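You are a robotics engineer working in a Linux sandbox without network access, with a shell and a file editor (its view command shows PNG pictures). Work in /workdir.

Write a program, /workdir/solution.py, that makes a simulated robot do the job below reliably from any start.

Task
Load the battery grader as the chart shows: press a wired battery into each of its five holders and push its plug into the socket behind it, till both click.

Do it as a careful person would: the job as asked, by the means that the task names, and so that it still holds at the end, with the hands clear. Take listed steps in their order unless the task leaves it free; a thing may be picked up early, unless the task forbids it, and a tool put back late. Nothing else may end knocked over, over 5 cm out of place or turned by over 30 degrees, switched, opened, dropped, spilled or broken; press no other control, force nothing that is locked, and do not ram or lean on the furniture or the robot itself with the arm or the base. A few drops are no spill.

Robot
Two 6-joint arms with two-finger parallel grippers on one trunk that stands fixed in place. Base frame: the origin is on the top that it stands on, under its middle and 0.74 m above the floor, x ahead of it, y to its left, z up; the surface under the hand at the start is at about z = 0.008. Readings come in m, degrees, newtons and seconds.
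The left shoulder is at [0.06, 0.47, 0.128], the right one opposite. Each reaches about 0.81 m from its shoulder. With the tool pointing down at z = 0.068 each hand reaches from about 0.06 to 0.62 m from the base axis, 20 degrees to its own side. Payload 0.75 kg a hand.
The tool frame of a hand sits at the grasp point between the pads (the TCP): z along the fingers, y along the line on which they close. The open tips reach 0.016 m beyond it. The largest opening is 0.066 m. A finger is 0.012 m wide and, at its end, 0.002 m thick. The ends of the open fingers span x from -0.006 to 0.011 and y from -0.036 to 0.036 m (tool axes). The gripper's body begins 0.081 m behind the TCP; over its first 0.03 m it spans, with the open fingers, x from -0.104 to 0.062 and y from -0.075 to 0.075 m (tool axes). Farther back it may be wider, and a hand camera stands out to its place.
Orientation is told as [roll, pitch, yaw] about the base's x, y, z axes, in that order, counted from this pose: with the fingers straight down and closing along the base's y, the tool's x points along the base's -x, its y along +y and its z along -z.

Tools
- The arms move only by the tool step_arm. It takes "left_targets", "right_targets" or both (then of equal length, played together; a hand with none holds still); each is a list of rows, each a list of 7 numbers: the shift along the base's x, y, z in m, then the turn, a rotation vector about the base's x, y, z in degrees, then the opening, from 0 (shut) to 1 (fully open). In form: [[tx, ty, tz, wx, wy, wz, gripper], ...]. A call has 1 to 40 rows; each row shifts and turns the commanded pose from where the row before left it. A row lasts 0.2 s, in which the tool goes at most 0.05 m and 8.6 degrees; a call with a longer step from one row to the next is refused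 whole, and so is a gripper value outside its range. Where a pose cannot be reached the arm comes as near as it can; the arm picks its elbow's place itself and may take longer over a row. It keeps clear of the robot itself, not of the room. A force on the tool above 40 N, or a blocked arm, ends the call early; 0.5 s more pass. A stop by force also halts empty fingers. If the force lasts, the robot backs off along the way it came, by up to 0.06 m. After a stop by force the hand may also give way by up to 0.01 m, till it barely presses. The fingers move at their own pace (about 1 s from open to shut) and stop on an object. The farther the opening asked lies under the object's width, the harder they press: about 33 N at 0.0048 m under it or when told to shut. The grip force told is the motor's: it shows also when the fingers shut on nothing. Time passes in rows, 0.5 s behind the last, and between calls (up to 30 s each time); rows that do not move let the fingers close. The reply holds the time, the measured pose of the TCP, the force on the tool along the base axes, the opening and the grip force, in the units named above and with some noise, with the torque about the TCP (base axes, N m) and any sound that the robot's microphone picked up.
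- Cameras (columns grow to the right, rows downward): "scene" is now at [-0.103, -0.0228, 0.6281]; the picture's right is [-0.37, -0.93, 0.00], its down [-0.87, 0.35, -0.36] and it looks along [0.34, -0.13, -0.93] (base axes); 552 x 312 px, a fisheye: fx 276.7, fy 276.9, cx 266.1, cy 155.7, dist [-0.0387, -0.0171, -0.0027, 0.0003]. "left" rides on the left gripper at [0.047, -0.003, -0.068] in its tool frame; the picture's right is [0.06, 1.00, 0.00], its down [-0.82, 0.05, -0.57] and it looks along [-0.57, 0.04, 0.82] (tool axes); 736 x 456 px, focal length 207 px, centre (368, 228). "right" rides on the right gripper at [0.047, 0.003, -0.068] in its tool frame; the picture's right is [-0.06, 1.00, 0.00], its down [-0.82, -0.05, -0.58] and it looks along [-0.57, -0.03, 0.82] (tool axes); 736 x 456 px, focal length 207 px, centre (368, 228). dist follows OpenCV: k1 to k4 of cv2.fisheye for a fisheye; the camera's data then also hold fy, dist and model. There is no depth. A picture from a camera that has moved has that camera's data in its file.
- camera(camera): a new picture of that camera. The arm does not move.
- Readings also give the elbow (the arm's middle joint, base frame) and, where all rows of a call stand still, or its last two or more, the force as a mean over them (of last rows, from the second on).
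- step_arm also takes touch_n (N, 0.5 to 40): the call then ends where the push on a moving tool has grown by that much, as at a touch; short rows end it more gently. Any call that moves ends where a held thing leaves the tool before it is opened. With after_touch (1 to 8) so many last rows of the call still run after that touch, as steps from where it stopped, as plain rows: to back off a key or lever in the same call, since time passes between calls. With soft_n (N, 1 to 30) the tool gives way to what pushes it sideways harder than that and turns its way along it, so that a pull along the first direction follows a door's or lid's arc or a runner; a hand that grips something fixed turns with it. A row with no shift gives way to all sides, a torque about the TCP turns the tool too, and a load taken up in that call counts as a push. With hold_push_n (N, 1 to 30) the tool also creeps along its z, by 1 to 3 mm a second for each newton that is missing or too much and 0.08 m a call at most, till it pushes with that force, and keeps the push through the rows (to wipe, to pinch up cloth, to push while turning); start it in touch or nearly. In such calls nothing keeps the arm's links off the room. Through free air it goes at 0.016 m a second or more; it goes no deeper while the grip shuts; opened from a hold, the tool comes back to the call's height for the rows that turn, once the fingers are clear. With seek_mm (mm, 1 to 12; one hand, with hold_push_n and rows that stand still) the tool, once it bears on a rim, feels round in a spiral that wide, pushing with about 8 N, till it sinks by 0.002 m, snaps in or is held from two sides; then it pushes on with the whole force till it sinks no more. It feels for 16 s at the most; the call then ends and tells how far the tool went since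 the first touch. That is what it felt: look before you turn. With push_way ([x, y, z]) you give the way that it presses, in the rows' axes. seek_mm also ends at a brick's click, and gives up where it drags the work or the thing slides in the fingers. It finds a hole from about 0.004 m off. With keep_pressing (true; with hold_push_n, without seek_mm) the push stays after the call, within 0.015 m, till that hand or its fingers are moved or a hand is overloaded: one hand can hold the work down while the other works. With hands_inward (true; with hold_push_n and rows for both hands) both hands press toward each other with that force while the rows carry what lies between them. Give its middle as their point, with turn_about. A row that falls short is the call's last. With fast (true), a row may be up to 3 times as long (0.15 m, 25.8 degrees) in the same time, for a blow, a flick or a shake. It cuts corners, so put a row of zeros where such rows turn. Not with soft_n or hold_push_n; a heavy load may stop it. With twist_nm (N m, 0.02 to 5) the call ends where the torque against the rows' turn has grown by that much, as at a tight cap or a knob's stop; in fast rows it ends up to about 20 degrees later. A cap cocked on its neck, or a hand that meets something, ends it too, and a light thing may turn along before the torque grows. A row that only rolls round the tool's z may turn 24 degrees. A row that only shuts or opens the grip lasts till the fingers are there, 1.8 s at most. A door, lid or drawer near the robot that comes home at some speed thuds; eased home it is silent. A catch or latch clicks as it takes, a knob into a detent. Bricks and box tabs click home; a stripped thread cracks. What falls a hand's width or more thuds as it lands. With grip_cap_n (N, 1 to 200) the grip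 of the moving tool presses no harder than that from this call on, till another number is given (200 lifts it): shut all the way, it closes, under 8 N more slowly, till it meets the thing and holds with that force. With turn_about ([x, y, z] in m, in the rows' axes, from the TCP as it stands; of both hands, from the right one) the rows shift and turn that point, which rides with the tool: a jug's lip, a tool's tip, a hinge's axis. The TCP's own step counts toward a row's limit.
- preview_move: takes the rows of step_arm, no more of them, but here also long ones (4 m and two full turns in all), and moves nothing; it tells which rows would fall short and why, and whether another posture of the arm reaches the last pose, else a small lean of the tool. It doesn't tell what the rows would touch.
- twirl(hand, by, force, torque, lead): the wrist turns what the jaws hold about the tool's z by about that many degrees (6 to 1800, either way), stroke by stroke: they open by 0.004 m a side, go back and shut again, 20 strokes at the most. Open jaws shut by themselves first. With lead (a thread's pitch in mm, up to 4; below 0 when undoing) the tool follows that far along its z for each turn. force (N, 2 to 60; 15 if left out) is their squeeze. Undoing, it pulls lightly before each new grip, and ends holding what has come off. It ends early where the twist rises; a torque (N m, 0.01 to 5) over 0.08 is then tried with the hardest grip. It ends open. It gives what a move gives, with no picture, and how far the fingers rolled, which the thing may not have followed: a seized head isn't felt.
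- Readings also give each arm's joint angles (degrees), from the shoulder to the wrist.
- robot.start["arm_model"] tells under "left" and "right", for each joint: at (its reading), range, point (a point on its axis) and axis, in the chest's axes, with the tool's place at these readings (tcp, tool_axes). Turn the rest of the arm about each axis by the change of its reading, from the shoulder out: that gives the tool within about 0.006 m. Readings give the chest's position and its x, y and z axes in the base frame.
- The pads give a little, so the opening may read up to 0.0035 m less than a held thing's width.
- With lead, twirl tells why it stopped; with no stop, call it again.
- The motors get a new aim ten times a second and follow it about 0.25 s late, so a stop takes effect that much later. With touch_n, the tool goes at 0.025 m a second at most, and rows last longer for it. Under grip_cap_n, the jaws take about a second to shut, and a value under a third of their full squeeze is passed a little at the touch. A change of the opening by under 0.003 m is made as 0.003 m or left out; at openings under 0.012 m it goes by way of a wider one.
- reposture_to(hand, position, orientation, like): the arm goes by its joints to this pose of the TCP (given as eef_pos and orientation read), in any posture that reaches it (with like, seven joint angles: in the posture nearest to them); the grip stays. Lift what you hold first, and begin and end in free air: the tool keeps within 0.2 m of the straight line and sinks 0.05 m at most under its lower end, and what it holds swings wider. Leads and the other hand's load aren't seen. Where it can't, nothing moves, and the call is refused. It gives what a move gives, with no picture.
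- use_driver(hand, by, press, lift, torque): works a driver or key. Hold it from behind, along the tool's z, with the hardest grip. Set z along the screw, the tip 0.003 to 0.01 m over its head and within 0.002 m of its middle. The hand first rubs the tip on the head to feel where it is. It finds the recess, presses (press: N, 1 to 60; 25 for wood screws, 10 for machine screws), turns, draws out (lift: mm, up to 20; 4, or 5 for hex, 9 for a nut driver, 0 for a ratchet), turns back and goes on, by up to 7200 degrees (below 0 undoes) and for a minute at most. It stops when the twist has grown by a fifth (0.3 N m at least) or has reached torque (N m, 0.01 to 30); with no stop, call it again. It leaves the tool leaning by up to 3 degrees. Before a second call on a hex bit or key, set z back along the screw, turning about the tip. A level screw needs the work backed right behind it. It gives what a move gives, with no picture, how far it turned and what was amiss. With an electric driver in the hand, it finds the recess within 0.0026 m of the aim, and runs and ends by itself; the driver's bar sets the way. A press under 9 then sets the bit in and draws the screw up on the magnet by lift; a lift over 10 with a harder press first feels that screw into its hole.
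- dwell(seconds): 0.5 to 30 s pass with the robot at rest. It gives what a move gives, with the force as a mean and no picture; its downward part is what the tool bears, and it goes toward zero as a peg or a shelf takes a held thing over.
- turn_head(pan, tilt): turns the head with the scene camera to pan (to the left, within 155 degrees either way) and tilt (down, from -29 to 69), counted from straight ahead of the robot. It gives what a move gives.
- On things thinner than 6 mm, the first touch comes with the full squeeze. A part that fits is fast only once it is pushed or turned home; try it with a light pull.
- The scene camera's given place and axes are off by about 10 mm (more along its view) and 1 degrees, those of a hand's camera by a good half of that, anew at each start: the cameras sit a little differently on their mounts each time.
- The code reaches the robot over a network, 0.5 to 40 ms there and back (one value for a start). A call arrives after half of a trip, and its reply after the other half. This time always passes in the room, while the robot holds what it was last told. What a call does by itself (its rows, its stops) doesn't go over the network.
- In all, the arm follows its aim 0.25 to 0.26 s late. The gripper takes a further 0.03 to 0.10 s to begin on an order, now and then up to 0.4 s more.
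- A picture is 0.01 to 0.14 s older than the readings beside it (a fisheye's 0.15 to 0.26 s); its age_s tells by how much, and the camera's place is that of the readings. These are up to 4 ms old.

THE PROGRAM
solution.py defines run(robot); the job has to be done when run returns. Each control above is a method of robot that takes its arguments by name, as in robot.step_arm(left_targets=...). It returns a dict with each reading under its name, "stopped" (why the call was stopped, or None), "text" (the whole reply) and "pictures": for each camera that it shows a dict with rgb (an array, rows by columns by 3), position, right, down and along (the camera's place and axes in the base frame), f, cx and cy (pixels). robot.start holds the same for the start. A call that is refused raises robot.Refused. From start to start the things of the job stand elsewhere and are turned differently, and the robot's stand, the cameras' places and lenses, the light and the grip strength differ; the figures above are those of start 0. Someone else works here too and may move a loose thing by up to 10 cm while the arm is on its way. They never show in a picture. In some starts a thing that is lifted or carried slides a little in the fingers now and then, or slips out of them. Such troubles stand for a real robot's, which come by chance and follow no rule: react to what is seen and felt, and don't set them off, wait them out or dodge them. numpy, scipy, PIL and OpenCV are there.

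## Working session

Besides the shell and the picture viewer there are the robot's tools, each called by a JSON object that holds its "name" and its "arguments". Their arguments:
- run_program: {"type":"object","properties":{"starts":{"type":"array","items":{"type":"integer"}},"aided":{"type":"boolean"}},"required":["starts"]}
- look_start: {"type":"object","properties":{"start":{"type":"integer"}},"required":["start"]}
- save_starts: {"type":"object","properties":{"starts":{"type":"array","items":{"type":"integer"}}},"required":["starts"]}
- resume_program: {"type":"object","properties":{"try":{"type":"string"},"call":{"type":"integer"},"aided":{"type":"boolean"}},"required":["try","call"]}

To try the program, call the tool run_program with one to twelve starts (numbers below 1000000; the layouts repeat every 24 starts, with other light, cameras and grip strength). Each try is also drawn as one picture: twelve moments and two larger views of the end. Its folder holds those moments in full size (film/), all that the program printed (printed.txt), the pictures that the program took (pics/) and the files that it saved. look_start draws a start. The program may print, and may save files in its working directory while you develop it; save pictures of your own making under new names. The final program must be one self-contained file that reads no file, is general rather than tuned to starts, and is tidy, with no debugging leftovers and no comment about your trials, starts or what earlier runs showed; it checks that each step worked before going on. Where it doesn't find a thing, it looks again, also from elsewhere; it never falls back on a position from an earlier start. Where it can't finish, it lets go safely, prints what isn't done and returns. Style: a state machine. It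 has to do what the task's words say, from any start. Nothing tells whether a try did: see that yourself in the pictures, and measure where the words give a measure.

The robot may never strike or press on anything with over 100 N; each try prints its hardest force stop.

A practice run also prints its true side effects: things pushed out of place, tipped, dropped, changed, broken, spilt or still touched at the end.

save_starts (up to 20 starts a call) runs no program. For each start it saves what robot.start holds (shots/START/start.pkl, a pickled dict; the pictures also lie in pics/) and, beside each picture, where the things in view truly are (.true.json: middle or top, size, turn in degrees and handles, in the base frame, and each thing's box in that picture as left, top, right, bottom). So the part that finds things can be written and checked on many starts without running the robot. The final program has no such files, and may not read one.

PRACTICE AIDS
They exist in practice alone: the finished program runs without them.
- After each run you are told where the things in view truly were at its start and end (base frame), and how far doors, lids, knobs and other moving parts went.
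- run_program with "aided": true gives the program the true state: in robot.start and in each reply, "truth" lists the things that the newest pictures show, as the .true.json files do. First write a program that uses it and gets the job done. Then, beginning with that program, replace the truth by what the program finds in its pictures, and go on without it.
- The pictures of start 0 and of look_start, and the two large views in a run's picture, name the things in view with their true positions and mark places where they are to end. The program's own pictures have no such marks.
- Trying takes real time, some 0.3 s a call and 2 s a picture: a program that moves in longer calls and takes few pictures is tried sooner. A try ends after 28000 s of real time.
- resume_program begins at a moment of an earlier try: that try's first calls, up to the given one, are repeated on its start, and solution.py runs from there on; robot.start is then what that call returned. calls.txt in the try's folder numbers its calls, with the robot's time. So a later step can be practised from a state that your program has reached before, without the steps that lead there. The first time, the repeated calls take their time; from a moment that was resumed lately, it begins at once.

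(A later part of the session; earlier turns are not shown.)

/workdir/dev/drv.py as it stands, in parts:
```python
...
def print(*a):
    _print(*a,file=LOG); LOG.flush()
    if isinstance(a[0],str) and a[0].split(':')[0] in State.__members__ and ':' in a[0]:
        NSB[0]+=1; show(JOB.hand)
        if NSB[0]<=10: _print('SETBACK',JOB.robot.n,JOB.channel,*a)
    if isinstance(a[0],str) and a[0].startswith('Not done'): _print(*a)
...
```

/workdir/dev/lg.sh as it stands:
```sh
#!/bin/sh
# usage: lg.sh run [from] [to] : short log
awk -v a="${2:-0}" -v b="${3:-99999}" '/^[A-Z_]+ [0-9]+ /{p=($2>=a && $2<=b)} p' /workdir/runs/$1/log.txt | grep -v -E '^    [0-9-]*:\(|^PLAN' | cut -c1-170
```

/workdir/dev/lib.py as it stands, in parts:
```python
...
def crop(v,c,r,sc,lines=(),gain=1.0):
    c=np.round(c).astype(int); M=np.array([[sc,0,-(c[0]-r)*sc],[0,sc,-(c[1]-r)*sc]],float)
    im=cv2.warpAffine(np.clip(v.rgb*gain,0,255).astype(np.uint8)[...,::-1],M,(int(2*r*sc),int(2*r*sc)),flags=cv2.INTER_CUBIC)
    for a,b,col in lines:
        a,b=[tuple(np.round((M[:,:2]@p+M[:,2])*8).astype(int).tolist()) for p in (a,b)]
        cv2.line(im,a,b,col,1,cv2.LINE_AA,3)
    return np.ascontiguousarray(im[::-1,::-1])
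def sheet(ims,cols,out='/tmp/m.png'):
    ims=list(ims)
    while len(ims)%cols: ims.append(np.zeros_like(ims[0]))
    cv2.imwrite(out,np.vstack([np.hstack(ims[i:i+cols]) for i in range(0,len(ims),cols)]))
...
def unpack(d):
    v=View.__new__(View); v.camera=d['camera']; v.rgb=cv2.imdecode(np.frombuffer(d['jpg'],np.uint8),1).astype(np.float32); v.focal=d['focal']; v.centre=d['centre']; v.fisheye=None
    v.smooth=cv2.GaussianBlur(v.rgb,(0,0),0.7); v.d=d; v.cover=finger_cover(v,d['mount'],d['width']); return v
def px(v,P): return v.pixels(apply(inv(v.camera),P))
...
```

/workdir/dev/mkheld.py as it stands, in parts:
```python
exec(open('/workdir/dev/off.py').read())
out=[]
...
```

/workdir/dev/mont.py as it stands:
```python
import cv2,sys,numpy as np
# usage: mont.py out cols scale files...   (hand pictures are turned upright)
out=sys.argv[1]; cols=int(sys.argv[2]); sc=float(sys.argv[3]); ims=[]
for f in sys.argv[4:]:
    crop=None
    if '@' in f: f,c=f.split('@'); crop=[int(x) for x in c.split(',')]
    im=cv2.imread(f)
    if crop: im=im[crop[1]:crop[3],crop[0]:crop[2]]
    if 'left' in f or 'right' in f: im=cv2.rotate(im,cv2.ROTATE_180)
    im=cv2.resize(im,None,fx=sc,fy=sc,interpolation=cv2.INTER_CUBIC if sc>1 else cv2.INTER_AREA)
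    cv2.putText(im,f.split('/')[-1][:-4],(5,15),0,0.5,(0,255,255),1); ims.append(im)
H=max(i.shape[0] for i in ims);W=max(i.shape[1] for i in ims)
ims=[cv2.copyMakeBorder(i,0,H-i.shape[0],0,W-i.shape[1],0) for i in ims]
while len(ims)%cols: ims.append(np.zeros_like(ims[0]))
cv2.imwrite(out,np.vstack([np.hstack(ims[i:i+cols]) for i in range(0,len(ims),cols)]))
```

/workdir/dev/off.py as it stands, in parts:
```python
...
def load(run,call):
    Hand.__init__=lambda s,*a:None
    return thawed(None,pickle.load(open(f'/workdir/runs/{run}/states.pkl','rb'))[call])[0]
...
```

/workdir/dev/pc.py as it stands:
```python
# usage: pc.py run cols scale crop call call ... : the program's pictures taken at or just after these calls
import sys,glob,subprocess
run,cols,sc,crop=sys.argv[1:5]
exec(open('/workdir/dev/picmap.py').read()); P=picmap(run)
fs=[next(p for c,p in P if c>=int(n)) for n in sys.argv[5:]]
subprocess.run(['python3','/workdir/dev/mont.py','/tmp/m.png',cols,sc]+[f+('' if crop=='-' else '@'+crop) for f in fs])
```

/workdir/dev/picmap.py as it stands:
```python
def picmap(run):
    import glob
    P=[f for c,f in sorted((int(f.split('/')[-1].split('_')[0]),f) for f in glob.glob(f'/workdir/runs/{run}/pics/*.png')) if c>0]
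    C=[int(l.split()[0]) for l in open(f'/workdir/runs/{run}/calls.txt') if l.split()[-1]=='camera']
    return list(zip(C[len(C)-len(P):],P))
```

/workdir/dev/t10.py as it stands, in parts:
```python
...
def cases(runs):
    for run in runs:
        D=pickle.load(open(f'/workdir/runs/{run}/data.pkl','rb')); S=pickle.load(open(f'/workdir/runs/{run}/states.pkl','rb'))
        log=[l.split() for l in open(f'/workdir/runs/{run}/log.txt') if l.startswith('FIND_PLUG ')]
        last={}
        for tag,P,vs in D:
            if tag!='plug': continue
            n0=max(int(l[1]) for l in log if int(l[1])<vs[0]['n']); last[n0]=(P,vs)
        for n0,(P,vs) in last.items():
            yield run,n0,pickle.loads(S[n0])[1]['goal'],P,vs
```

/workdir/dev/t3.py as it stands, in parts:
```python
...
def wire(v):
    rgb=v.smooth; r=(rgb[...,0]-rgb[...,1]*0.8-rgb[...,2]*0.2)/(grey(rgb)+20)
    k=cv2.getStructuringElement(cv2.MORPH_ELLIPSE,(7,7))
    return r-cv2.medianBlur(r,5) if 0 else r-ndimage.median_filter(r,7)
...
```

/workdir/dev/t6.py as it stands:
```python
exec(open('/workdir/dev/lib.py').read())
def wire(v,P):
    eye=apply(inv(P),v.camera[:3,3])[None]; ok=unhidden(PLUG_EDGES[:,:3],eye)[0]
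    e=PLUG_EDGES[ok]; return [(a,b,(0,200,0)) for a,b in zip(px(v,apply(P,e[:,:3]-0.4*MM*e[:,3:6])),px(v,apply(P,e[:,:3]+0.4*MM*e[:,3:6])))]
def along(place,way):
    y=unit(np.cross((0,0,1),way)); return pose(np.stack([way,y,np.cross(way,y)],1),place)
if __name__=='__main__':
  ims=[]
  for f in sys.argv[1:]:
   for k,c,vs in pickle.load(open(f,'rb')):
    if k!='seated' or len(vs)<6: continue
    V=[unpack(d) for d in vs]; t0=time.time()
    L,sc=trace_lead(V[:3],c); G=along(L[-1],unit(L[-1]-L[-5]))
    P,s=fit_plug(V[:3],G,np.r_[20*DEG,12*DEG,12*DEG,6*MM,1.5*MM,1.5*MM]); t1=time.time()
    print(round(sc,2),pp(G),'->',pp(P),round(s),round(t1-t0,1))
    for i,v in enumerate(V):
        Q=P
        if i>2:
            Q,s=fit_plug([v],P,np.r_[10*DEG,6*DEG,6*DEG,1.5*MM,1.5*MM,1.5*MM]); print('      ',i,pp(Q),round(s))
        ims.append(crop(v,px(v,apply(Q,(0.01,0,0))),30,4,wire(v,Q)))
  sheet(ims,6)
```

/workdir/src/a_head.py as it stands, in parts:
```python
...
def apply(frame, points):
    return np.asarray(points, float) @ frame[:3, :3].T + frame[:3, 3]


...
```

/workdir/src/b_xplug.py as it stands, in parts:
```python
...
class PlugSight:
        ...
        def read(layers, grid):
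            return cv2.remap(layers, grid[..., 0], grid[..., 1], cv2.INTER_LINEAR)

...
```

```bash
cd /workdir; dev/lg.sh 053_start23 800 1300 | grep -v -E "^    (seat|lead)|^CHECK_CELL" | cut -c1-150; python3 dev/pc.py 053_start23 2 1 - 308 311 314 317 329 334
```

```text
PUSH_PLUG 813 right 2
   [830] ['heard: snap']
FIND_PLUG 842 left 0
    plug 3 [163.8 150.8  67.4] [ 21.3 -28.2  -4.4] 27
    plug 6 [161.1 150.4  67.6] [ 10.4 -24.   53.8] 63
    belongs True 146
RELAY 860 left 0
    pinch 0.1 [116.2 149.6  59.6] [ -3.8 -10.2   0. ] [-4. 10.  0.] [ -0.  20. -54.]
FIND_PLUG 882 left 0
    plug 3 [150.3 143.6  69.8] [ 23.1 -22.9  65.8] 69
    belongs True 142
PICK_PLUG 891 left 0
RELAY 891 left 0
    pinch 0.124 [133.7 138.7  62.2] [13.5 -8.1 -0. ] [14. 28.  0.] [ -0.  20. -66.]
FIND_PLUG 910 left 0
    plug 3 [152.6 132.8  66.1] [  7.7 -14.8  76.2] 89
    belongs True 142
PICK_PLUG 919 left 0
RELAY 919 left 0
    pinch 0.112 [123.  130.7  61.1] [2.5 2.7 0. ] [ 2. 17.  0.] [  0.  20. -38.]
FIND_PLUG 939 left 0
    plug 3 [152.1 133.3  66.7] [   8.4  -18.  -101.8] 89
    belongs True 141
RELAY 948 left 0
    pinch 0.108 [119.6 130.4  61.3] [ 1.5  3.9 -0. ] [ 1. 16.  0.] [  0.  20. -78.]
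FIND_PLUG 967 left 0
    plug 3 [146.7 145.4  66.3] [ 27.9 -15.8  76.8] 106
    belongs True 142
PICK_PLUG 976 left 0
RELAY 976 left 0
    pinch 0.124 [129.2 137.5  62.7] [24.1 -1.6 -0. ] [24. 22.  0.] [ -0.  -0. -38.]
FIND_PLUG 996 left 0
    plug 3 [149.7 127.   64.8] [ 12.4 -21.7  81.2] 108
    belongs True 144
PICK_PLUG 1005 left 0
RELAY 1005 left 0
    pinch 0.128 [133.2 124.   62.1] [ 8.8 -1.9  0. ] [ 9. 22.  0.] [  0.  20. -41.]
CHECK_PLUG 1025 right 1
    gap 2.5 4 [np.float64(0.0), np.float64(4.5)]
CHECK_PLUG: the plug is not in its socket
    right tip [ 64.5  -2.4 111.3] rot [-0.   4.7  0.8] F [1.8 1.8 0.3] w 0.0659 g 0.0 n 1032
FIND_PLUG 1041 right 1
    plug 3 [60.4 66.2 63.3] [-132.6  -65.4  -17.1] -19
    plug 6 [108.4  67.9  32.5] [ -2.8  47.1 -88.2] 4
    plug 9 [105.4  66.1  35.7] [ 6.5 24.4 -3.2] 46
RELAY 1070 right 1
    pinch 0.13 [102.9  65.8  35.2] [ 4.9 33.8 -0. ] [ 5.  5. 25.] [-0. 20. 25.]
   [1079] ['heard: pop']
FIND_PLUG 1089 right 1
    plug 3 [121.3  70.7  66.2] [ -7.2   3.  -23.7] 84
    belongs True 144
RELAY 1099 right 1
    pinch 0.128 [106.1  71.4  68.8] [-21.2 -35.8   0. ] [-21.  36.  25.] [-0. -0. 49.]
FIND_PLUG 1121 right 1
    plug 3 [138.   75.7  69.3] [ 10.2   5.8 -27. ] 60
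    plug 6 [140.3  77.8  65.7] [  5.8   2.1 -25.3] 85
    belongs True 145
PICK_PLUG 1140 right 1
    pregrasp [140.6  77.2  65. ] [  7.9  -3.9 -32.2] 36
    pregrasp [139.3  77.2  65.6] [  6.1   3.8 -23.8] 33
PICK_PLUG: the fingers do not get around the plug
    left tip [146.4  74.   66.2] rot [-13.4 -26.9  10. ] F [ 0.9 -3.8  2.8] w 0.0218 g 0.1 n 1155
FIND_PLUG 1166 right 1
    plug 3 [138.3  77.   67.1] [  5.6   1.5 -32.9] 71
    belongs True 137
PICK_PLUG 1176 right 1
    pregrasp [138.8  77.3  66.1] [  5.5  -0.5 -33.7] 45
    pregrasp [139.3  77.   65.2] [  6.   -1.5 -31.3] 37
PICK_PLUG: the fingers do not get around the plug
    left tip [147.8  76.5  68.5] rot [-25.9 -28.1  27.7] F [-5.6  3.1  7.5] w 0.0218 g 0.1 n 1188
CHECK_PLUG 1199 right 2
    gap 1.0 55 [np.float64(1.0), np.float64(2.5)]
CHECK_PLUG 1213 right 3
    gap 0.5 79 [np.float64(0.5), np.float64(1.0)]
CHECK_PLUG 1227 right 4
    gap 0.5 87 [np.float64(0.0), np.float64(0.5)]
FINISH 1234 right 4
Not done: CH 1 is not plugged in.
Not done: CH 2 is not plugged in.
```

View /tmp/m.png

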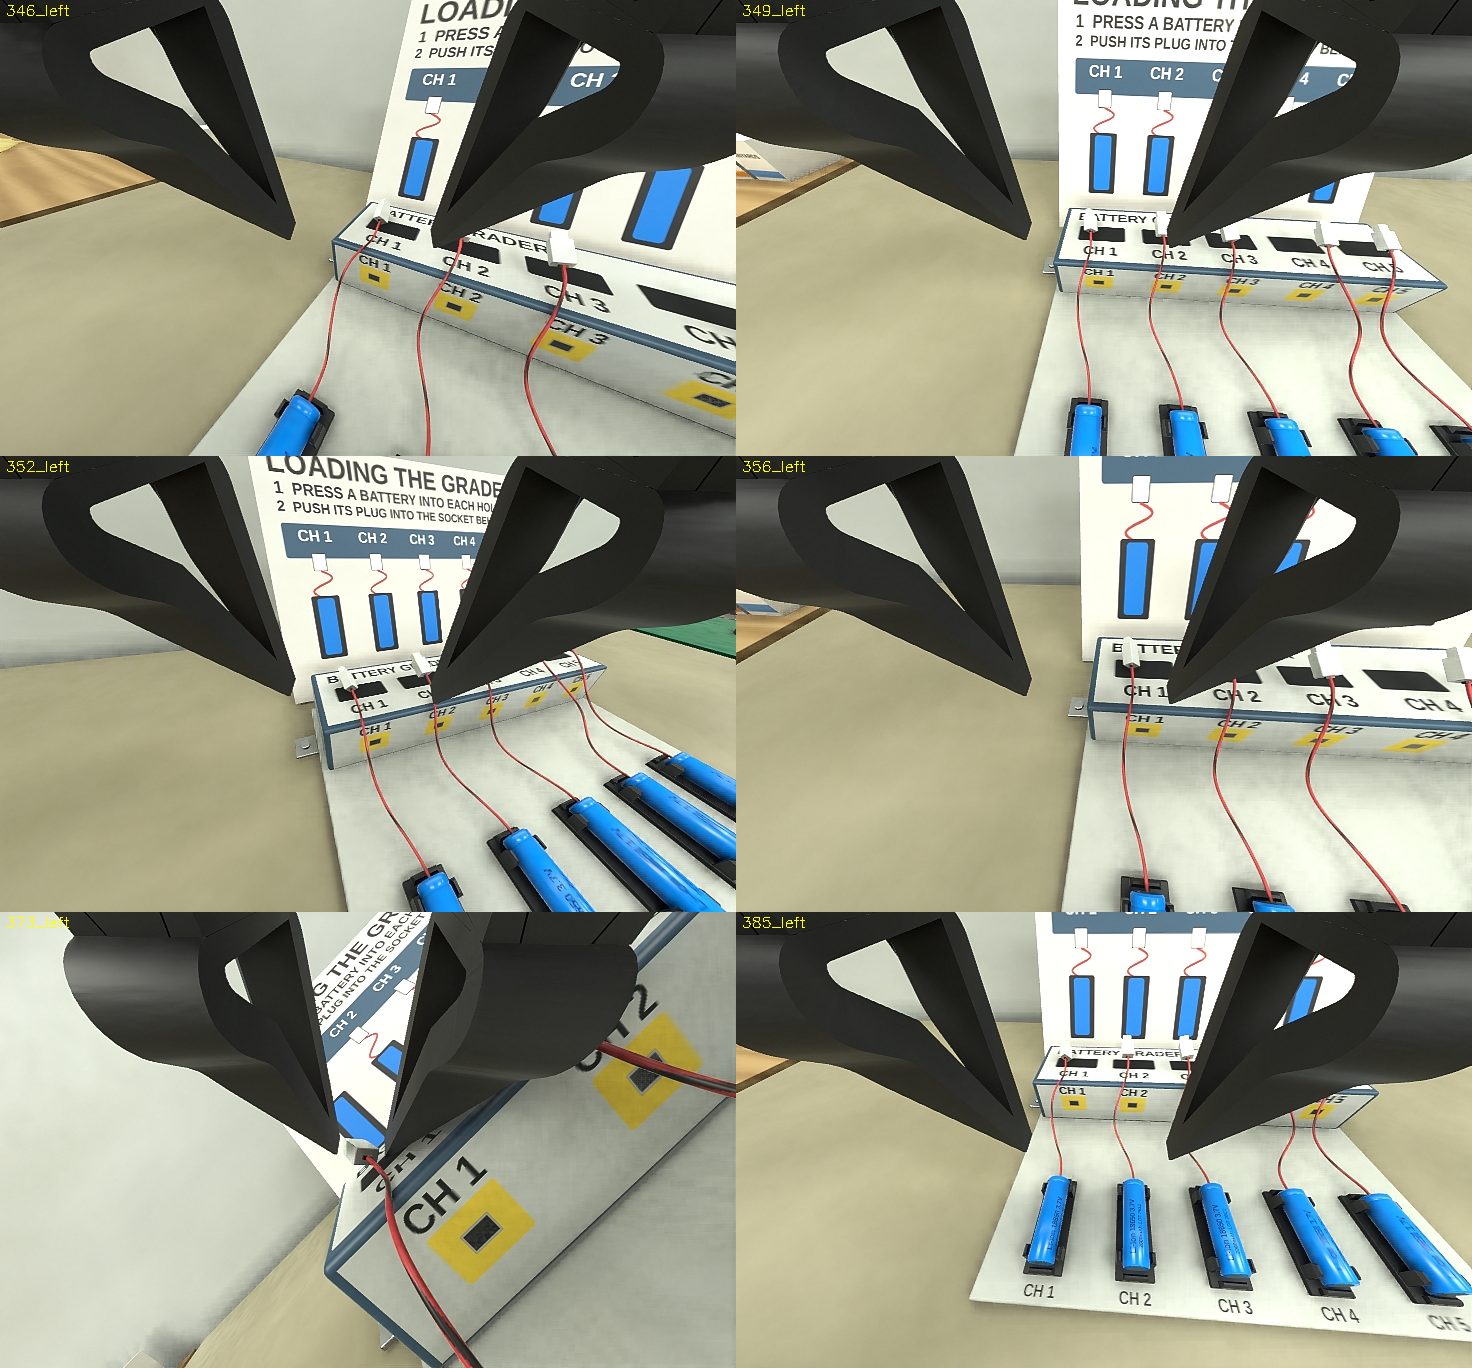

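```bash
cd /workdir; cat > /tmp/r.py <<'EOF'
import glob,re
for r in sorted(glob.glob('/workdir/runs/05[03]_start*')):
    L=open(r+'/log.txt').read().split('\n'); st=None; first={}; chose={}; done=set()
    for l in L:
        if re.match(r'[A-Z_]+ \d',l):
            if st and st[0]=='FIND_PLUG': done.add(st[3])
            st=l.split()
        m=re.match(r'\s+chose \[(.*?)\] \[(.*?)\] \[(.*?)\] -> (\d)',l)
        if m: chose[m[4]]=(round(float(m[2].split()[0])),[round(float(x)*1000) for x in m[3].split()][:2])
        m=re.match(r'\s+plug \d+ \[(.*?)\] \[(.*?)\] (-?\d+)',l)
        if m and st[3] not in done: first[st[3]]=(round((float(m[2].split()[2])+90)%180-90),round(float(m[1].split()[2])))
    print(r.split('/')[-1],' | '.join('%s r%d z%d yaw%d'%(c,*first[c],chose[c][0]) for c in sorted(first)))
EOF
python3 /tmp/r.py; dev/lg.sh 053_start23 60 300 | grep -E "chose|cell \[|held cell|^[A-Z]" | head -50| cut -c1-150
```

```text
050_start11 0 r3 z74 yaw3 | 1 r0 z77 yaw-2 | 2 r-3 z77 yaw9 | 3 r1 z74 yaw-36 | 4 r-5 z74 yaw-7
050_start13 0 r36 z20 yaw35 | 1 r77 z16 yaw-6 | 2 r2 z73 yaw5 | 3 r-1 z73 yaw-9 | 4 r-4 z78 yaw23
050_start17 0 r-7 z15 yaw-12 | 1 r-22 z80 yaw34 | 2 r-8 z72 yaw-25 | 3 r-1 z78 yaw-16 | 4 r-1 z75 yaw-6
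050_start21 0 r-76 z66 yaw20 | 1 r-38 z68 yaw-3 | 2 r-1 z79 yaw18 | 3 r-3 z78 yaw-24 | 4 r4 z76 yaw2
050_start22 0 r-3 z74 yaw-10 | 1 r0 z74 yaw17 | 2 r-2 z76 yaw14 | 3 r-4 z74 yaw7 | 4 r6 z4 yaw42
050_start3 0 r-3 z76 yaw-28 | 1 r-4 z79 yaw16 | 2 r-1 z75 yaw-14 | 3 r2 z78 yaw-25 | 4 r-3 z75 yaw16
050_start4 0 r4 z78 yaw-31 | 1 r-2 z74 yaw-1 | 2 r2 z72 yaw-20 | 3 r1 z76 yaw-29 | 4 r-4 z75 yaw18
050_start6 0 r21 z73 yaw-33 | 1 r-31 z70 yaw-1 | 2 r1 z74 yaw0 | 3 r15 z70 yaw-31 | 4 r29 z70 yaw-32
053_start10 0 r4 z76 yaw-4 | 1 r0 z77 yaw-13 | 2 r-1 z76 yaw-2 | 3 r-9 z72 yaw125 | 4 r-4 z75 yaw-1
053_start15 0 r1 z74 yaw1 | 1 r1 z75 yaw24 | 2 r-2 z75 yaw3 | 3 r0 z76 yaw-12 | 4 r-1 z74 yaw-18
053_start16 0 r14 z17 yaw100 | 1 r0 z12 yaw13 | 2 r-15 z76 yaw-30 | 3 r-3 z76 yaw-1 | 4 r-1 z77 yaw-2
053_start18 0 r5 z75 yaw18 | 1 r-3 z73 yaw-16 | 2 r0 z76 yaw31 | 3 r15 z76 yaw-5 | 4 r0 z74 yaw10
053_start19 0 r1 z75 yaw19 | 1 r5 z73 yaw3 | 2 r-9 z74 yaw14 | 3 r-2 z78 yaw-11 | 4 r1 z74 yaw29
053_start20 0 r6 z6 yaw-30 | 1 r-16 z78 yaw-13 | 2 r-4 z74 yaw2 | 3 r8 z12 yaw-9 | 4 r-6 z63 yaw-32
053_start23 0 r50 z67 yaw-21 | 1 r-1 z67 yaw-15 | 2 r-21 z75 yaw28 | 3 r0 z72 yaw-9 | 4 r-2 z73 yaw-3
053_start5 0 r0 z76 yaw-4 | 1 r-8 z76 yaw7 | 2 r-3 z79 yaw37 | 3 r0 z77 yaw-25 | 4 r0 z78 yaw5
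053_start9 0 r8 z16 yaw97 | 1 r0 z74 yaw20 | 2 r-5 z69 yaw-16 | 3 r-5 z77 yaw-23 | 4 r-9 z74 yaw38
CHOOSE 103 left None
    chose [-132.3 -181.7    5.3] [-9.1  0.6 -0. ] [ 0.166  0.002 -0.002] -> 3 [(3, 2)]
PICK_CELL 105 right 3
CARRY_CELL 115 right 3
PRESS_CELL 118 right 3
    held cell [-3.   0.1  1.2] [-0.1 -3.   0. ] [44, 53, 45]
    held cell [-0.1  0.1  0.2] [0.1 0.3 0. ] [49, 50, 42]
SURVEY 136 right 3
INSPECT 140 right 3
CHOOSE 140 right 3
    chose [ 58.1 235.1   7.2] [28.   0.9 -0. ] [ 0.172  0.001 -0.006] -> 2 [(2, 1)]
PICK_CELL 140 left 2
CARRY_CELL 150 left 2
PRESS_CELL 153 left 2
    held cell [-4.6 -0.   1.3] [ 0.2 -3.8 -0. ] [38, 47, 39]
    held cell [-0.  0.  0.] [-0.1  0.  -0. ] [47, 48, 35]
SURVEY 171 left 2
INSPECT 175 left 2
    cell [ -8.8 289.3   4.9] [-20.6   5.1  -0.1] [ 0.58 -0.28]
CHOOSE 190 left 2
    chose [ -65.1 -353.7    6.3] [-2.7  0.5  0. ] [ 0.171 -0.    -0.007] -> 4 []
PICK_CELL 192 right 4
CARRY_CELL 203 right 4
PRESS_CELL 206 right 4
    held cell [-3.4  0.1  1.6] [-0.2 -3.2  0. ] [44, 50, 41]
    held cell [-0.1 -0.   0.2] [0.  0.2 0. ] [48, 47, 41]
SURVEY 224 right 4
INSPECT 228 right 4
CHOOSE 228 right 4
    chose [ 57.4 418.7   5.5] [-14.7   3.7  -0.1] [0.171 0.001 0.004] -> 1 []
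PICK_CELL 228 left 1
CARRY_CELL 240 left 1
PRESS_CELL 243 left 1
    held cell [-4.1  0.  -0.2] [ 0.3 -2.3 -0. ] [41, 46, 38]
    held cell [-0.1 -0.   0.1] [-0.   0.1 -0. ] [44, 46, 33]
SURVEY 262 left 1
INSPECT 266 left 1
CHOOSE 266 left 1
    chose [ -8.8 289.3   4.9] [-20.6   5.1  -0.1] [0.155 0.07  0.007] -> 0 []
PICK_CELL 266 left 0
CARRY_CELL 276 left 0
PRESS_CELL 279 left 0
    held cell [-4.2  0.   1.5] [ 0.  -4.5 -0. ] [38, 45, 41]
    held cell [ 0.   0.  -0.1] [-0. -0.  0.] [44, 44, 35]
CHECK_CELL 298 left 0
```

```bash
cd /workdir; cat dev/picmap.py; cat dev/v6.py; sed -n '/def crop/,$p' dev/lib.py; head -5 runs/053_start23/calls.txt; ls runs/053_start23/pics | head -12
```

```text
def picmap(run):
    import glob
    P=[f for c,f in sorted((int(f.split('/')[-1].split('_')[0]),f) for f in glob.glob(f'/workdir/runs/{run}/pics/*.png')) if c>0]
    C=[int(l.split()[0]) for l in open(f'/workdir/runs/{run}/calls.txt') if l.split()[-1]=='camera']
    return list(zip(C[len(C)-len(P):],P))
# usage: v6.py run : held-plug pictures with overlays and the truth
import sys
sys.argv,args=sys.argv[:1],sys.argv[1:]
__name__='x'
exec(open('/workdir/dev/t6.py').read())
D=pickle.load(open(f'/workdir/runs/{args[0]}/data.pkl','rb')); ims=[]
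for tag,P,vs in D:
    d=vs[0]
    if tag=='held' and int(args[1])<=d['n']<=int(args[2]):
        v=unpack(d); G=grader_outline(v.camera[:3,3]); u=unit(G[:,3:6])*0.4*MM
        L=wire(v,P)+[(a,b,(0,0,255)) for a,b in zip(px(v,G[:,:3]-u),px(v,G[:,:3]+u))]
        c=px(v,apply(P,(0.017,0,0)))
        im=crop(v,c,32,5,L); cv2.putText(im,'%s %d'%(tag,d['n']),(3,14),0,0.5,(0,255,255)); ims+=[im,crop(v,c,32,5)]
        m=apply(P,(0.012,0,0))
        for t in d['truth'] or []:
            w=apply(d['stand'],t['centre'])
            if 'plug' in t['name'] and np.linalg.norm(w-m)<0.01: print(d['n'],pp(P),'mid',(m/MM).round(1),'true',(w/MM).round(1),t['yaw'],t['tilt'],t['foot_top_z'])
sheet(ims[:16],4)
def crop(v,c,r,sc,lines=(),gain=1.0):
    c=np.round(c).astype(int); M=np.array([[sc,0,-(c[0]-r)*sc],[0,sc,-(c[1]-r)*sc]],float)
    im=cv2.warpAffine(np.clip(v.rgb*gain,0,255).astype(np.uint8)[...,::-1],M,(int(2*r*sc),int(2*r*sc)),flags=cv2.INTER_CUBIC)
    for a,b,col in lines:
        a,b=[tuple(np.round((M[:,:2]@p+M[:,2])*8).astype(int).tolist()) for p in (a,b)]
        cv2.line(im,a,b,col,1,cv2.LINE_AA,3)
    return np.ascontiguousarray(im[::-1,::-1])
def sheet(ims,cols,out='/tmp/m.png'):
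    ims=list(ims)
    while len(ims)%cols: ims.append(np.zeros_like(ims[0]))
    cv2.imwrite(out,np.vstack([np.hstack(ims[i:i+cols]) for i in range(0,len(ims),cols)]))
import json
def picview(f):
    d=json.load(open(f[:-4]+'.json')); d['rgb']=cv2.imread(f)[...,::-1]; v=View(d); v.camera=v.told; return v
def unpack(d):
    v=View.__new__(View); v.camera=d['camera']; v.rgb=cv2.imdecode(np.frombuffer(d['jpg'],np.uint8),1).astype(np.float32); v.focal=d['focal']; v.centre=d['centre']; v.fisheye=None
    v.smooth=cv2.GaussianBlur(v.rgb,(0,0),0.7); v.d=d; v.cover=finger_cover(v,d['mount'],d['width']); return v
def px(v,P): return v.pixels(apply(inv(v.camera),P))
def pp(P): return '%s %s'%((P[:3,3]/MM).round(1),Rotation.from_matrix(P[:3,:3]).as_euler('ZYX',degrees=True).round(1))
1 3.0 s step_arm
2 5.4 s step_arm
3 6.5 s turn_head
4 6.6 s camera
5 10.0 s step_arm
000_left.json
000_left.png
000_right.json
000_right.png
000_scene.json
000_scene.png
005_scene.json
005_scene.png
007_left.json
007_left.png
010_left.json
010_left.png
```

```bash
cd /workdir; cat > dev/dv.py <<'EOF'
# usage: dv.py tag radius scale cols run:n0-n1 ... : kept pictures, cropped around the plug, with overlay
import sys
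sys.argv,args=sys.argv[:1],sys.argv[1:]
exec(open('/workdir/dev/off.py').read())
tags,r,sc,cols=args[0].split(','),int(args[1]),float(args[2]),int(args[3]); ims=[]
for a in args[4:]:
    run,span=a.split(':'); n0,n1=map(int,span.split('-'))
    for tag,P,vs in pickle.load(open(f'/workdir/runs/{run}/data.pkl','rb')):
        if tag in tags and n0<=vs[0]['n']<=n1:
            for d in vs[-3:]:
                v=unpack(d); c=px(v,apply(P,(0.010,0,0)))
                im=crop(v,c,r,sc,wire(v,P) if 'wire' in tags else ()); cv2.putText(im,'%s %s %d'%(run[9:],tag,d['n']),(3,14),0,0.5,(0,255,0)); ims.append(im)
sheet(ims[:30],cols)
EOF
python3 dev/dv.py home 40 3 6 053_start23:1032-1032 053_start10:718-718 053_start10:1143-1256 053_start16:880-1103
```

```text
(no output)
```

View /tmp/m.png

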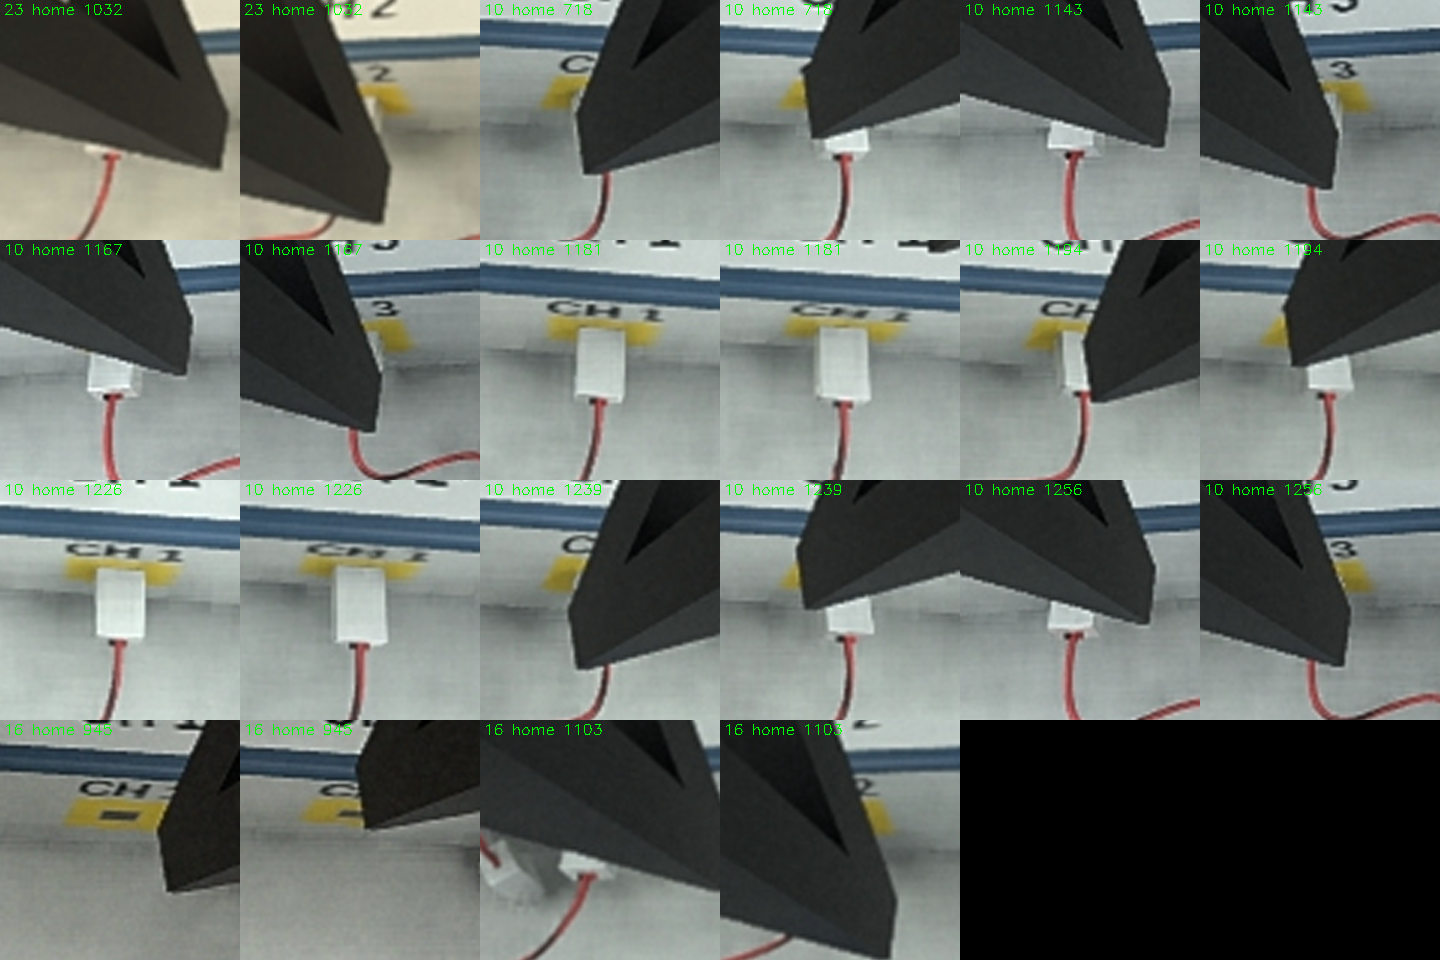

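```bash
cd /workdir; dev/lg.sh 053_start16 300 660 | grep -v -E "^    (seat|lead|belongs True|held cell)|^CHECK_CELL" | cut -c1-130; dev/lg.sh 053_start16 870 1000 | cut -c1-130
```

```text
FIND_PLUG 307 left 0
    plug 3 [14.8 26.3 17. ] [-24.   16.2  13.9] 253
PICK_PLUG 316 left 0
RELAY 316 left 0
    pinch 0.121 [-2.  38.  22.8] [-48.8  16.7   0. ] [-49.   5.  25.] [-0. 35. 11.]
FIND_PLUG 341 left 0
    plug 6 [134.  119.3  68.9] [ 39.   13.8 -36. ] 134
PICK_PLUG 359 left 0
    pregrasp [134.4 119.6  69. ] [ 41.3  13.9 -32. ] 53
    pregrasp [133.9 120.   70.2] [ 39.6  17.2 -34.7] 43
    width 0.0106 [ 0. 30.  0.] [ 7.8 -0.1 -2.4]
CARRY_PLUG 372 left 0
    held plug [ 1.1  0.  -0.2] [ 0.1 -1.2 -0.2] [20  0  0  9  4] at [-29.   -0.5   8. ] [-0.2 -2.  -0.2]
TOUCH_PANEL 376 left 0
    held plug [ 0.8 -0.  -0.6] [ 0.1 -0.2 -0.2] [24  0  0 10 18] at [-3.7  0.5  4. ] [-0.5  0.2 -0.2]
    touch [-3.3 -0.   1.9] 8.2
PUSH_PLUG 393 left 0
   [410] ['heard: snap']
FIND_PLUG 422 right 1
    plug 3 [117.1 165.7  11.9] [79.5  2.4 -0.4] 136
PICK_PLUG 432 right 1
RELAY 432 right 1
    pinch 0.108 [105.7 136.4  13.2] [58.5 -5.4 -0. ] [ 58.   5. -25.] [ -0.  20. -25.]
RELAY: the fingers do not get to the lead
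    left tip [ 96.9 132.5  25. ] rot [-20.4 -17.5  57.7] F [-14.6  10.1  13.6] w 0.0141 g 0.1 n 439
FIND_PLUG 450 right 1
    plug 3 [117.5 165.9  11.5] [79.6  2.5 -1.7] 140
PICK_PLUG 460 right 1
RELAY 460 right 1
    pinch 0.072 [ 82.3 109.3  11.7] [51.9  3.2 -0. ] [52. 17. -1.] [-0. 20.  1.]
FIND_PLUG 480 right 1
    plug 3 [116.3 165.2  12.7] [77.2  0.9 -1.7] 135
RELAY 490 right 1
    pinch 0.092 [ 94.9 124.2  10.6] [47.2 -1.9  0. ] [47. 22. -1.] [-0. 20.  1.]
   [500] ['heard: pop']
FIND_PLUG 510 right 1
    plug 3 [152.5  81.6  66. ] [15.1 -4.9 20.3] 38
    plug 6 [151.   81.5  67.3] [16.  -8.9 22.4] 64
PICK_PLUG 529 right 1
    pregrasp [150.9  82.1  67. ] [ 13.  -12.4  22. ] 39
    pregrasp [150.7  82.4  67.7] [13.2 -2.7 23. ] 37
PICK_PLUG: the fingers do not get around the plug
    right tip [158.1  88.4  69.1] rot [ 27.4 -37.7   5.7] F [2.9 6.  6.1] w 0.0205 g 0.1 n 542
FIND_PLUG 552 right 4
    plug 3 [ 149.9 -128.8   77.4] [  1.3 -21.2  -0.6] 86
PICK_PLUG 561 right 4
    pregrasp [ 149.2 -128.9   76.5] [ -0.7 -24.   -0.5] 43
    pregrasp [ 150.1 -129.2   76.1] [ -2.2 -27.5  -3.5] 59
    width 0.0106 [ 0. 22.  0.] [ 7.1  0.4 -5.7]
CARRY_PLUG 573 right 4
    held plug [ 0.7 -0.4 -0.4] [ 0.4  1.1 -0.1] [20  0  0 10  2] at [-28.8   0.6   8.5] [ 0.6 -0.2 -0.4]
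TOUCH_PANEL 577 right 4
    held plug [ 0.2 -0.  -0. ] [ 0.3  0.  -0.2] [25  0  0 10 16] at [-4.9  0.3  4.3] [0.3 0.3 0.1]
    touch [-2.1  0.2  1.2] 7.8
PUSH_PLUG 593 right 4
   [608] ['heard: snap']
FIND_PLUG 619 right 3
    plug 3 [153.3 -70.1  75.1] [ -2.2 -35.2  -2.4] 63
    plug 6 [151.3 -70.   76.3] [ -0.1 -30.2  -2.6] 118
PICK_PLUG 638 right 3
    pregrasp [151.  -70.   77.4] [ -2.1 -24.4  -2.5] 56
    pregrasp [151.9 -69.8  77.2] [ -3.7 -25.   -2.8] 55
    width 0.0106 [ 0. 30.  0.] [ 8.8  1.2 -3.9]
CARRY_PLUG 653 right 3
    held plug [ 0.2 -0.4 -0.2] [ 0.2 -1.2 -0.2] [15  0  0  8 17] at [-29.   -1.3   1.6] [ 0.3 -1.6 -0.5]
TOUCH_PANEL 657 right 3
    held plug [ 0.4 -0.1 -0.2] [ 0.  -0.7 -0.2] [22  0  0  9 16] at [-4.8  0.5  4.3] [ 0.5 -0.5 -0.2]
    touch [-2.1  0.2  1.1] 8.0
MEND 870 left 0
CHECK_CELL 887 left 0
    seat [0.7 0.2 4.6] [ 0.1 -5.8 -0. ] [42, 46] 7.9
MEND 894 left 0
MEND: the fingers do not get around it
    left tip [  4.6 127.7  25.2] rot [ -0.8 -21.    0.3] F [ 0.9 -1.8 -0.7] w 0.0277 g 0.5 n 902
CHECK_CELL 906 left 0
    seat [ 0.6 -0.1  4.9] [-0.  -6.6  0. ] [58, 58] 8.7
MEND 912 left 0
CHECK_CELL 932 left 0
    seat [ 1.2 -0.   0.3] [-0.   1.4 -0. ] [53, 51] 1.1
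CHECK_PLUG 939 left 0
    gap 3.5 -31 [np.float64(3.5), np.float64(3.0)]
CHECK_PLUG: the plug is not in its socket
    left tip [101.1 190.2 111.4] rot [0.3 4.7 0.2] F [-4.3  2.6 -1.5] w 0.0661 g 0.1 n 945
CHECK_CELL 948 left 0
    seat [ 1.2 -0.1  0.1] [0.  1.1 0. ] [51, 55] 0.7
FIND_PLUG 954 left 0
    lead 3 0.36 0 [ 0.074 -0.045  0.026]
    plug 3 [69.8 78.3 33.1] [118.9 -58.5  34.3] -17
    lead 6 0.55 0 [ 0.122 -0.083 -0.015]
    plug 6 [113.1  55.5  22.7] [-61.4  26.4 -92.6] 4
    lead 9 0.49 0 [ 0.121 -0.079 -0.012]
    plug 9 [105.9  58.3  29.8] [-20.5  52.1 120.7] 12
RELAY 982 left 0
    pinch 0.096 [98.5 70.7 43.5] [-62.5  23.7   0. ] [-63. -15.  25.] [-0. 20. 25.]
CHECK_CELL 998 right 0
    seat [ 0.9 -0.1  0.4] [-0.   1.1 -0. ] [51, 53] 1.0
```

```bash
cd /workdir; cat dev/mont.py; cat > dev/sc.sh <<'EOF'
#!/bin/sh
# usage: sc.sh run crop : the scene pictures of a run
python3 /workdir/dev/mont.py /tmp/m.png 3 ${3:-1.3} $(for f in $(ls /workdir/runs/$1/pics/*_scene.png | sort -t/ -k6 -n | tail -n +2 | head -9); do echo $f@$2; done)
EOF
chmod +x dev/sc.sh; grep chose runs/053_start16/log.txt; grep chose runs/053_start20/log.txt; grep chose runs/053_start10/log.txt
```

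```text
import cv2,sys,numpy as np
# usage: mont.py out cols scale files...   (hand pictures are turned upright)
out=sys.argv[1]; cols=int(sys.argv[2]); sc=float(sys.argv[3]); ims=[]
for f in sys.argv[4:]:
    crop=None
    if '@' in f: f,c=f.split('@'); crop=[int(x) for x in c.split(',')]
    im=cv2.imread(f)
    if crop: im=im[crop[1]:crop[3],crop[0]:crop[2]]
    if 'left' in f or 'right' in f: im=cv2.rotate(im,cv2.ROTATE_180)
    im=cv2.resize(im,None,fx=sc,fy=sc,interpolation=cv2.INTER_CUBIC if sc>1 else cv2.INTER_AREA)
    cv2.putText(im,f.split('/')[-1][:-4],(5,15),0,0.5,(0,255,255),1); ims.append(im)
H=max(i.shape[0] for i in ims);W=max(i.shape[1] for i in ims)
ims=[cv2.copyMakeBorder(i,0,H-i.shape[0],0,W-i.shape[1],0) for i in ims]
while len(ims)%cols: ims.append(np.zeros_like(ims[0]))
cv2.imwrite(out,np.vstack([np.hstack(ims[i:i+cols]) for i in range(0,len(ims),cols)]))
    chose [ -97.9 -238.6    6.3] [-0.8  0.6 -0. ] [ 0.171  0.002 -0.007] -> 3 []
    chose [ 44.1 329.3   6.1] [-30.3   1.4  -0. ] [ 0.17   0.001 -0.004] -> 2 []
    chose [-174.9  343.6    6.9] [13.3  1.1  0. ] [ 0.169  0.002 -0.006] -> 1 []
    chose [ -97.3 -366.5    6.8] [-1.6  0.6 -0. ] [ 0.171  0.001 -0.007] -> 4 []
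    chose [-93.8 288.    6.7] [99.8  0.1  0. ] [-0.061 -0.096 -0.008] -> 0 []
    chose [-177.5  199.3    7.1] [ 2.   0.6 -0. ] [ 0.171  0.001 -0.008] -> 2 [(2, 4)]
    chose [ -27.6 -287.8    5. ] [-8.8  1.6 -0. ] [ 0.171  0.002 -0.002] -> 3 [(1, 3)]
    chose [ 27.2 388.4   5.7] [-13.    0.4  -0. ] [ 0.17   0.001 -0.005] -> 1 []
    chose [ -92.8 -308.2    5.3] [-31.9   3.3  -0.1] [0.123 0.113 0.   ] -> 4 []
    chose [-48.6 317.1   4.7] [-30.2   2.1  -0. ] [0.102 0.059 0.   ] -> 0 []
    chose [ -91.9 -308.     4.2] [-31.9   4.   -0.1] [0.153 0.07  0.006] -> 4 []
    chose [-155.8  211.7    7.3] [1. 1. 0.] [ 0.171  0.002 -0.007] -> 2 []
    chose [-53.9 264.    6.7] [-13.    1.9  -0. ] [ 0.169 -0.    -0.   ] -> 1 []
    chose [ -16.7 -267.3    4.8] [-24.7   3.5  -0. ] [0.179 0.015 0.004] -> 3 []
    chose [  47.4 -365.     5.7] [-0.6  1.  -0. ] [ 0.172  0.    -0.005] -> 4 []
    chose [-159.8  395.7    5.7] [-4.   1.5  0. ] [ 0.17   0.002 -0.003] -> 0 []
    chose [  0.5 -66.   21.2] [ 0.2 -0.3 -0. ] [ 0.109 -0.001  0.007] -> 2 []
    chose [-8.7 -0.8 22.8] [-1.7 12.9 -0.2] [0.126 0.035 0.018] -> 2 []
    chose [-87.6  27.    5.3] [124.9  -4.8   0. ] [-0.013  0.078 -0.007] -> 3 []
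```

```bash
cd /workdir; ls runs/053_start16/pics/*_scene.png runs/053_start20/pics/*_scene.png | tr '\n' ' '; python3 - <<'EOF'
exec(open('/workdir/dev/picmap.py').read())
import subprocess
fs=[]
for run,calls in (('053_start16',(262,268,302,310,425)),('053_start20',(100,175,215,232,300,330,360))):
    P=picmap(run); print([c for c,p in P if 'scene' in p])
EOF
dev/lg.sh 053_start20 200 720 | grep -v -E "^    (seat|lead|belongs True|held|touch)|^CHECK_CELL|^TOUCH_PANEL |^CARRY|^PUSH" | cut -c1-130
```

```text
runs/053_start16/pics/000_scene.png runs/053_start16/pics/005_scene.png runs/053_start16/pics/032_scene.png runs/053_start16/pics/166_scene.png runs/053_start16/pics/212_scene.png runs/053_start16/pics/252_scene.png runs/053_start16/pics/299_scene.png runs/053_start20/pics/000_scene.png runs/053_start20/pics/005_scene.png runs/053_start20/pics/032_scene.png runs/053_start20/pics/170_scene.png runs/053_start20/pics/208_scene.png runs/053_start20/pics/247_scene.png runs/053_start20/pics/268_scene.png runs/053_start20/pics/338_scene.png [4, 26, 144, 185, 222, 266]
[4, 26, 147, 181, 217, 237, 303]
SURVEY 213 left 1
INSPECT 217 left 1
CHOOSE 217 left 1
    chose [ -92.8 -308.2    5.3] [-31.9   3.3  -0.1] [0.123 0.113 0.   ] -> 4 []
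PICK_CELL 217 right 4
   preview right hand would fall short: row 8, 9 (row 8: the arm would meet the robot's body; short by 0.058 m and 2.0 degrees; an
   preview right hand would fall short: row 9, 10 (row 9: the arm would meet the robot's body; short by 0.058 m and 2.0 degrees; a
   preview right hand would fall short: row 7, 8 (row 7: the arm would meet the robot's body; short by 0.061 m and 0.0 degrees; an
   preview right hand would fall short: row 6, 7, 8 (row 6: the arm would meet the robot's body; short by 0.005 m and 0.0 degrees;
   preview right hand would fall short: row 8, 9, 10 (row 8: the arm would meet the robot's body; short by 0.019 m and 0.0 degrees
   preview right hand would fall short: row 10, 11, 12 (row 10: the arm would meet the robot's body; short by 0.021 m and 1.0 degr
   preview right hand would fall short: row 7, 8, 9 (row 7: the arm would meet the robot's body; short by 0.024 m and 1.0 degrees;
   preview right hand would fall short: row 7, 8, 9 (row 7: the arm would meet the robot's body; short by 0.025 m and 1.0 degrees;
   preview right hand would fall short: row 9 (row 9: the arm would meet the robot's body; short by 0.021 m and 0.0 degrees; anoth
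   preview right hand would fall short: row 10 (row 10: the arm would meet the robot's body; short by 0.03 m and 1.0 degrees; anot
   preview right hand would fall short: row 8 (row 8: the arm would meet the robot's body; short by 0.005 m and 0.0 degrees; anoth
   [230] ["right hand out of reach, approached as far as the arm can: row 10 (row 10: the arm would meet the robot's body; short b
PICK_CELL: the way to the battery is blocked
    right tip [ -98.  -314.    68.2] rot [-16.5  17.2 -31.7] F [ 0.5 -0.4  0.8] w 0.04 g 0.0 n 230
SURVEY 234 right 4
INSPECT 237 right 4
    cell [ -91.9 -308.     4.2] [-31.9   4.   -0.1] [ 0.51 -0.29]
CHOOSE 252 right 4
    chose [-48.6 317.1   4.7] [-30.2   2.1  -0. ] [0.102 0.059 0.   ] -> 0 []
PICK_CELL 254 left 0
PRESS_CELL 268 left 0
   [295] ['heard: snap']
SURVEY 299 left 0
INSPECT 303 left 0
CHOOSE 303 left 0
    chose [ -91.9 -308.     4.2] [-31.9   4.   -0.1] [0.153 0.07  0.006] -> 4 []
PICK_CELL 303 right 4
   preview right hand would fall short: row 7, 8, 9 (row 7: the arm would meet the robot's body; short by 0.009 m and 0.0 degrees;
   preview right hand would fall short: row 8, 9, 10 (row 8: the arm would meet the robot's body; short by 0.008 m and 0.0 degrees
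   preview right hand would fall short: row 6, 7, 8 (row 6: the arm would meet the robot's body; short by 0.011 m and 0.0 degrees;
   preview right hand would fall short: row 7, 8, 9 (row 7: the arm would meet the robot's body; short by 0.009 m and 0.0 degrees;
   preview right hand would fall short: row 8, 9, 10 (row 8: the arm would meet the robot's body; short by 0.031 m and 0.0 degrees
   preview right hand would fall short: row 10, 11, 12 (row 10: the arm would meet the robot's body; short by 0.025 m and 1.0 degr
   preview right hand would fall short: row 7, 8, 9 (row 7: the arm would meet the robot's body; short by 0.035 m and 1.0 degrees;
   preview right hand would fall short: row 7, 8, 9 (row 7: the arm would meet the robot's body; short by 0.037 m and 1.0 degrees;
   preview right hand would fall short: row 9 (row 9: the arm would meet the robot's body; short by 0.025 m and 0.0 degrees; anoth
   preview right hand would fall short: row 10 (row 10: the arm would meet the robot's body; short by 0.038 m and 1.0 degrees; ano
   preview right hand would fall short: row 8 (row 8: the arm would meet the robot's body; short by 0.006 m and 0.0 degrees; anoth
PRESS_CELL 327 right 4
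   [342] ['heard: snap']
FIND_PLUG 354 left 0
    plug 3 [ 98.5 193.    5.7] [39.7  4.4  5.8] 116
PICK_PLUG 364 left 0
    pregrasp [ 98.  193.3   6.4] [36.7  6.5 -4.6] 45
    pregrasp [ 98.6 192.9   5.5] [39.6  5.7 -1.3] 52
    pregrasp [ 98.9 192.7   5.3] [38.3  5.2 -0.4] 45
    width 0.0109 [ 0. 30.  0.] [9.2 0.  1.2]
   [418] ['heard: snap']
FIND_PLUG 430 right 4
    plug 3 [130.3 -38.8  63.2] [ 22.3 -45.9  -6.4] 67
PICK_PLUG 439 right 4
    pregrasp [130.3 -38.2  66.3] [ 11.7 -55.9   1.5] 22
    pregrasp [129.2 -38.6  65.7] [ -1.8 -46.6  19.4] 18
    width 0.0109 [ 0. 22.  0.] [ 9.8 -0.2 -4.2]
TOUCH_PANEL: the fingers hold the plug too near to its nose
    right tip [ 115.1 -131.4   31.8] rot [  0.  -23.2   0.5] F [0.  0.4 0.4] w 0.0109 g 22.6 n 488
FIND_PLUG 500 right 4
    plug 3 [ 121.9 -129.4   70. ] [-5.5 16.9 -1.1] 77
PICK_PLUG 510 right 4
    pregrasp [ 121.4 -129.4   71.3] [-6.7 19.8 -3. ] 28
    pregrasp [ 121.3 -129.3   71.3] [-8.8 18.8 -4.4] 31
    width 0.0109 [ 0. 30.  0.] [ 9.1 -0.2 -4.1]
   [557] ['heard: snap']
FIND_PLUG 568 right 1
    plug 3 [154.6  73.3  78.4] [ 12.5 -47.4 -17.3] 37
    plug 6 [154.3  73.5  78. ] [  3.4 -53.1 -13. ] 42
    plug 9 [154.3  73.4  77.8] [  2.9 -53.6 -15.7] 46
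RELAY 596 right 1
    pinch 0.124 [134.9  73.9  69.3] [-12.5 -39.2  -0. ] [-13.  39.   0.] [-0. 20.  0.]
FIND_PLUG 617 right 1
    plug 3 [156.1  62.3  66.6] [  1.1 -24.2  94.8] 42
    plug 6 [151.8  63.   67.5] [ -0.5 -19.9   4.4] 74
PICK_PLUG 636 right 1
    pregrasp [152.6  62.5  69.3] [ -0.  -13.6   1.7] 50
    pregrasp [152.7  62.8  68.9] [-1.2 -7.5  0.6] 45
    width 0.0109 [ 0. 30.  0.] [ 8.9 -0.8 -5.7]
   [689] ['heard: snap']
FIND_PLUG 700 right 3
    plug 3 [ 118.4 -169.5   12.5] [-88.8   1.    8. ] 144
PICK_PLUG 710 right 3
RELAY 710 right 3
    pinch 0.088 [  92.9 -121.    10.9] [-39.    4.6   0. ] [-39.  15.   4.] [-0. 20. -4.]
```

```bash
cd /workdir; python3 - <<'EOF'
exec(open('/workdir/dev/picmap.py').read())
import subprocess
fs=[]
for run,calls in (('053_start16',(266,308)),('053_start20',(26,181,303,422))):
    P=picmap(run); fs+=[next(p for c,p in P if c>=n) for n in calls]
subprocess.run(['python3','/workdir/dev/mont.py','/tmp/m.png','2','1']+fs)
EOF
```

```text
(no output)
```

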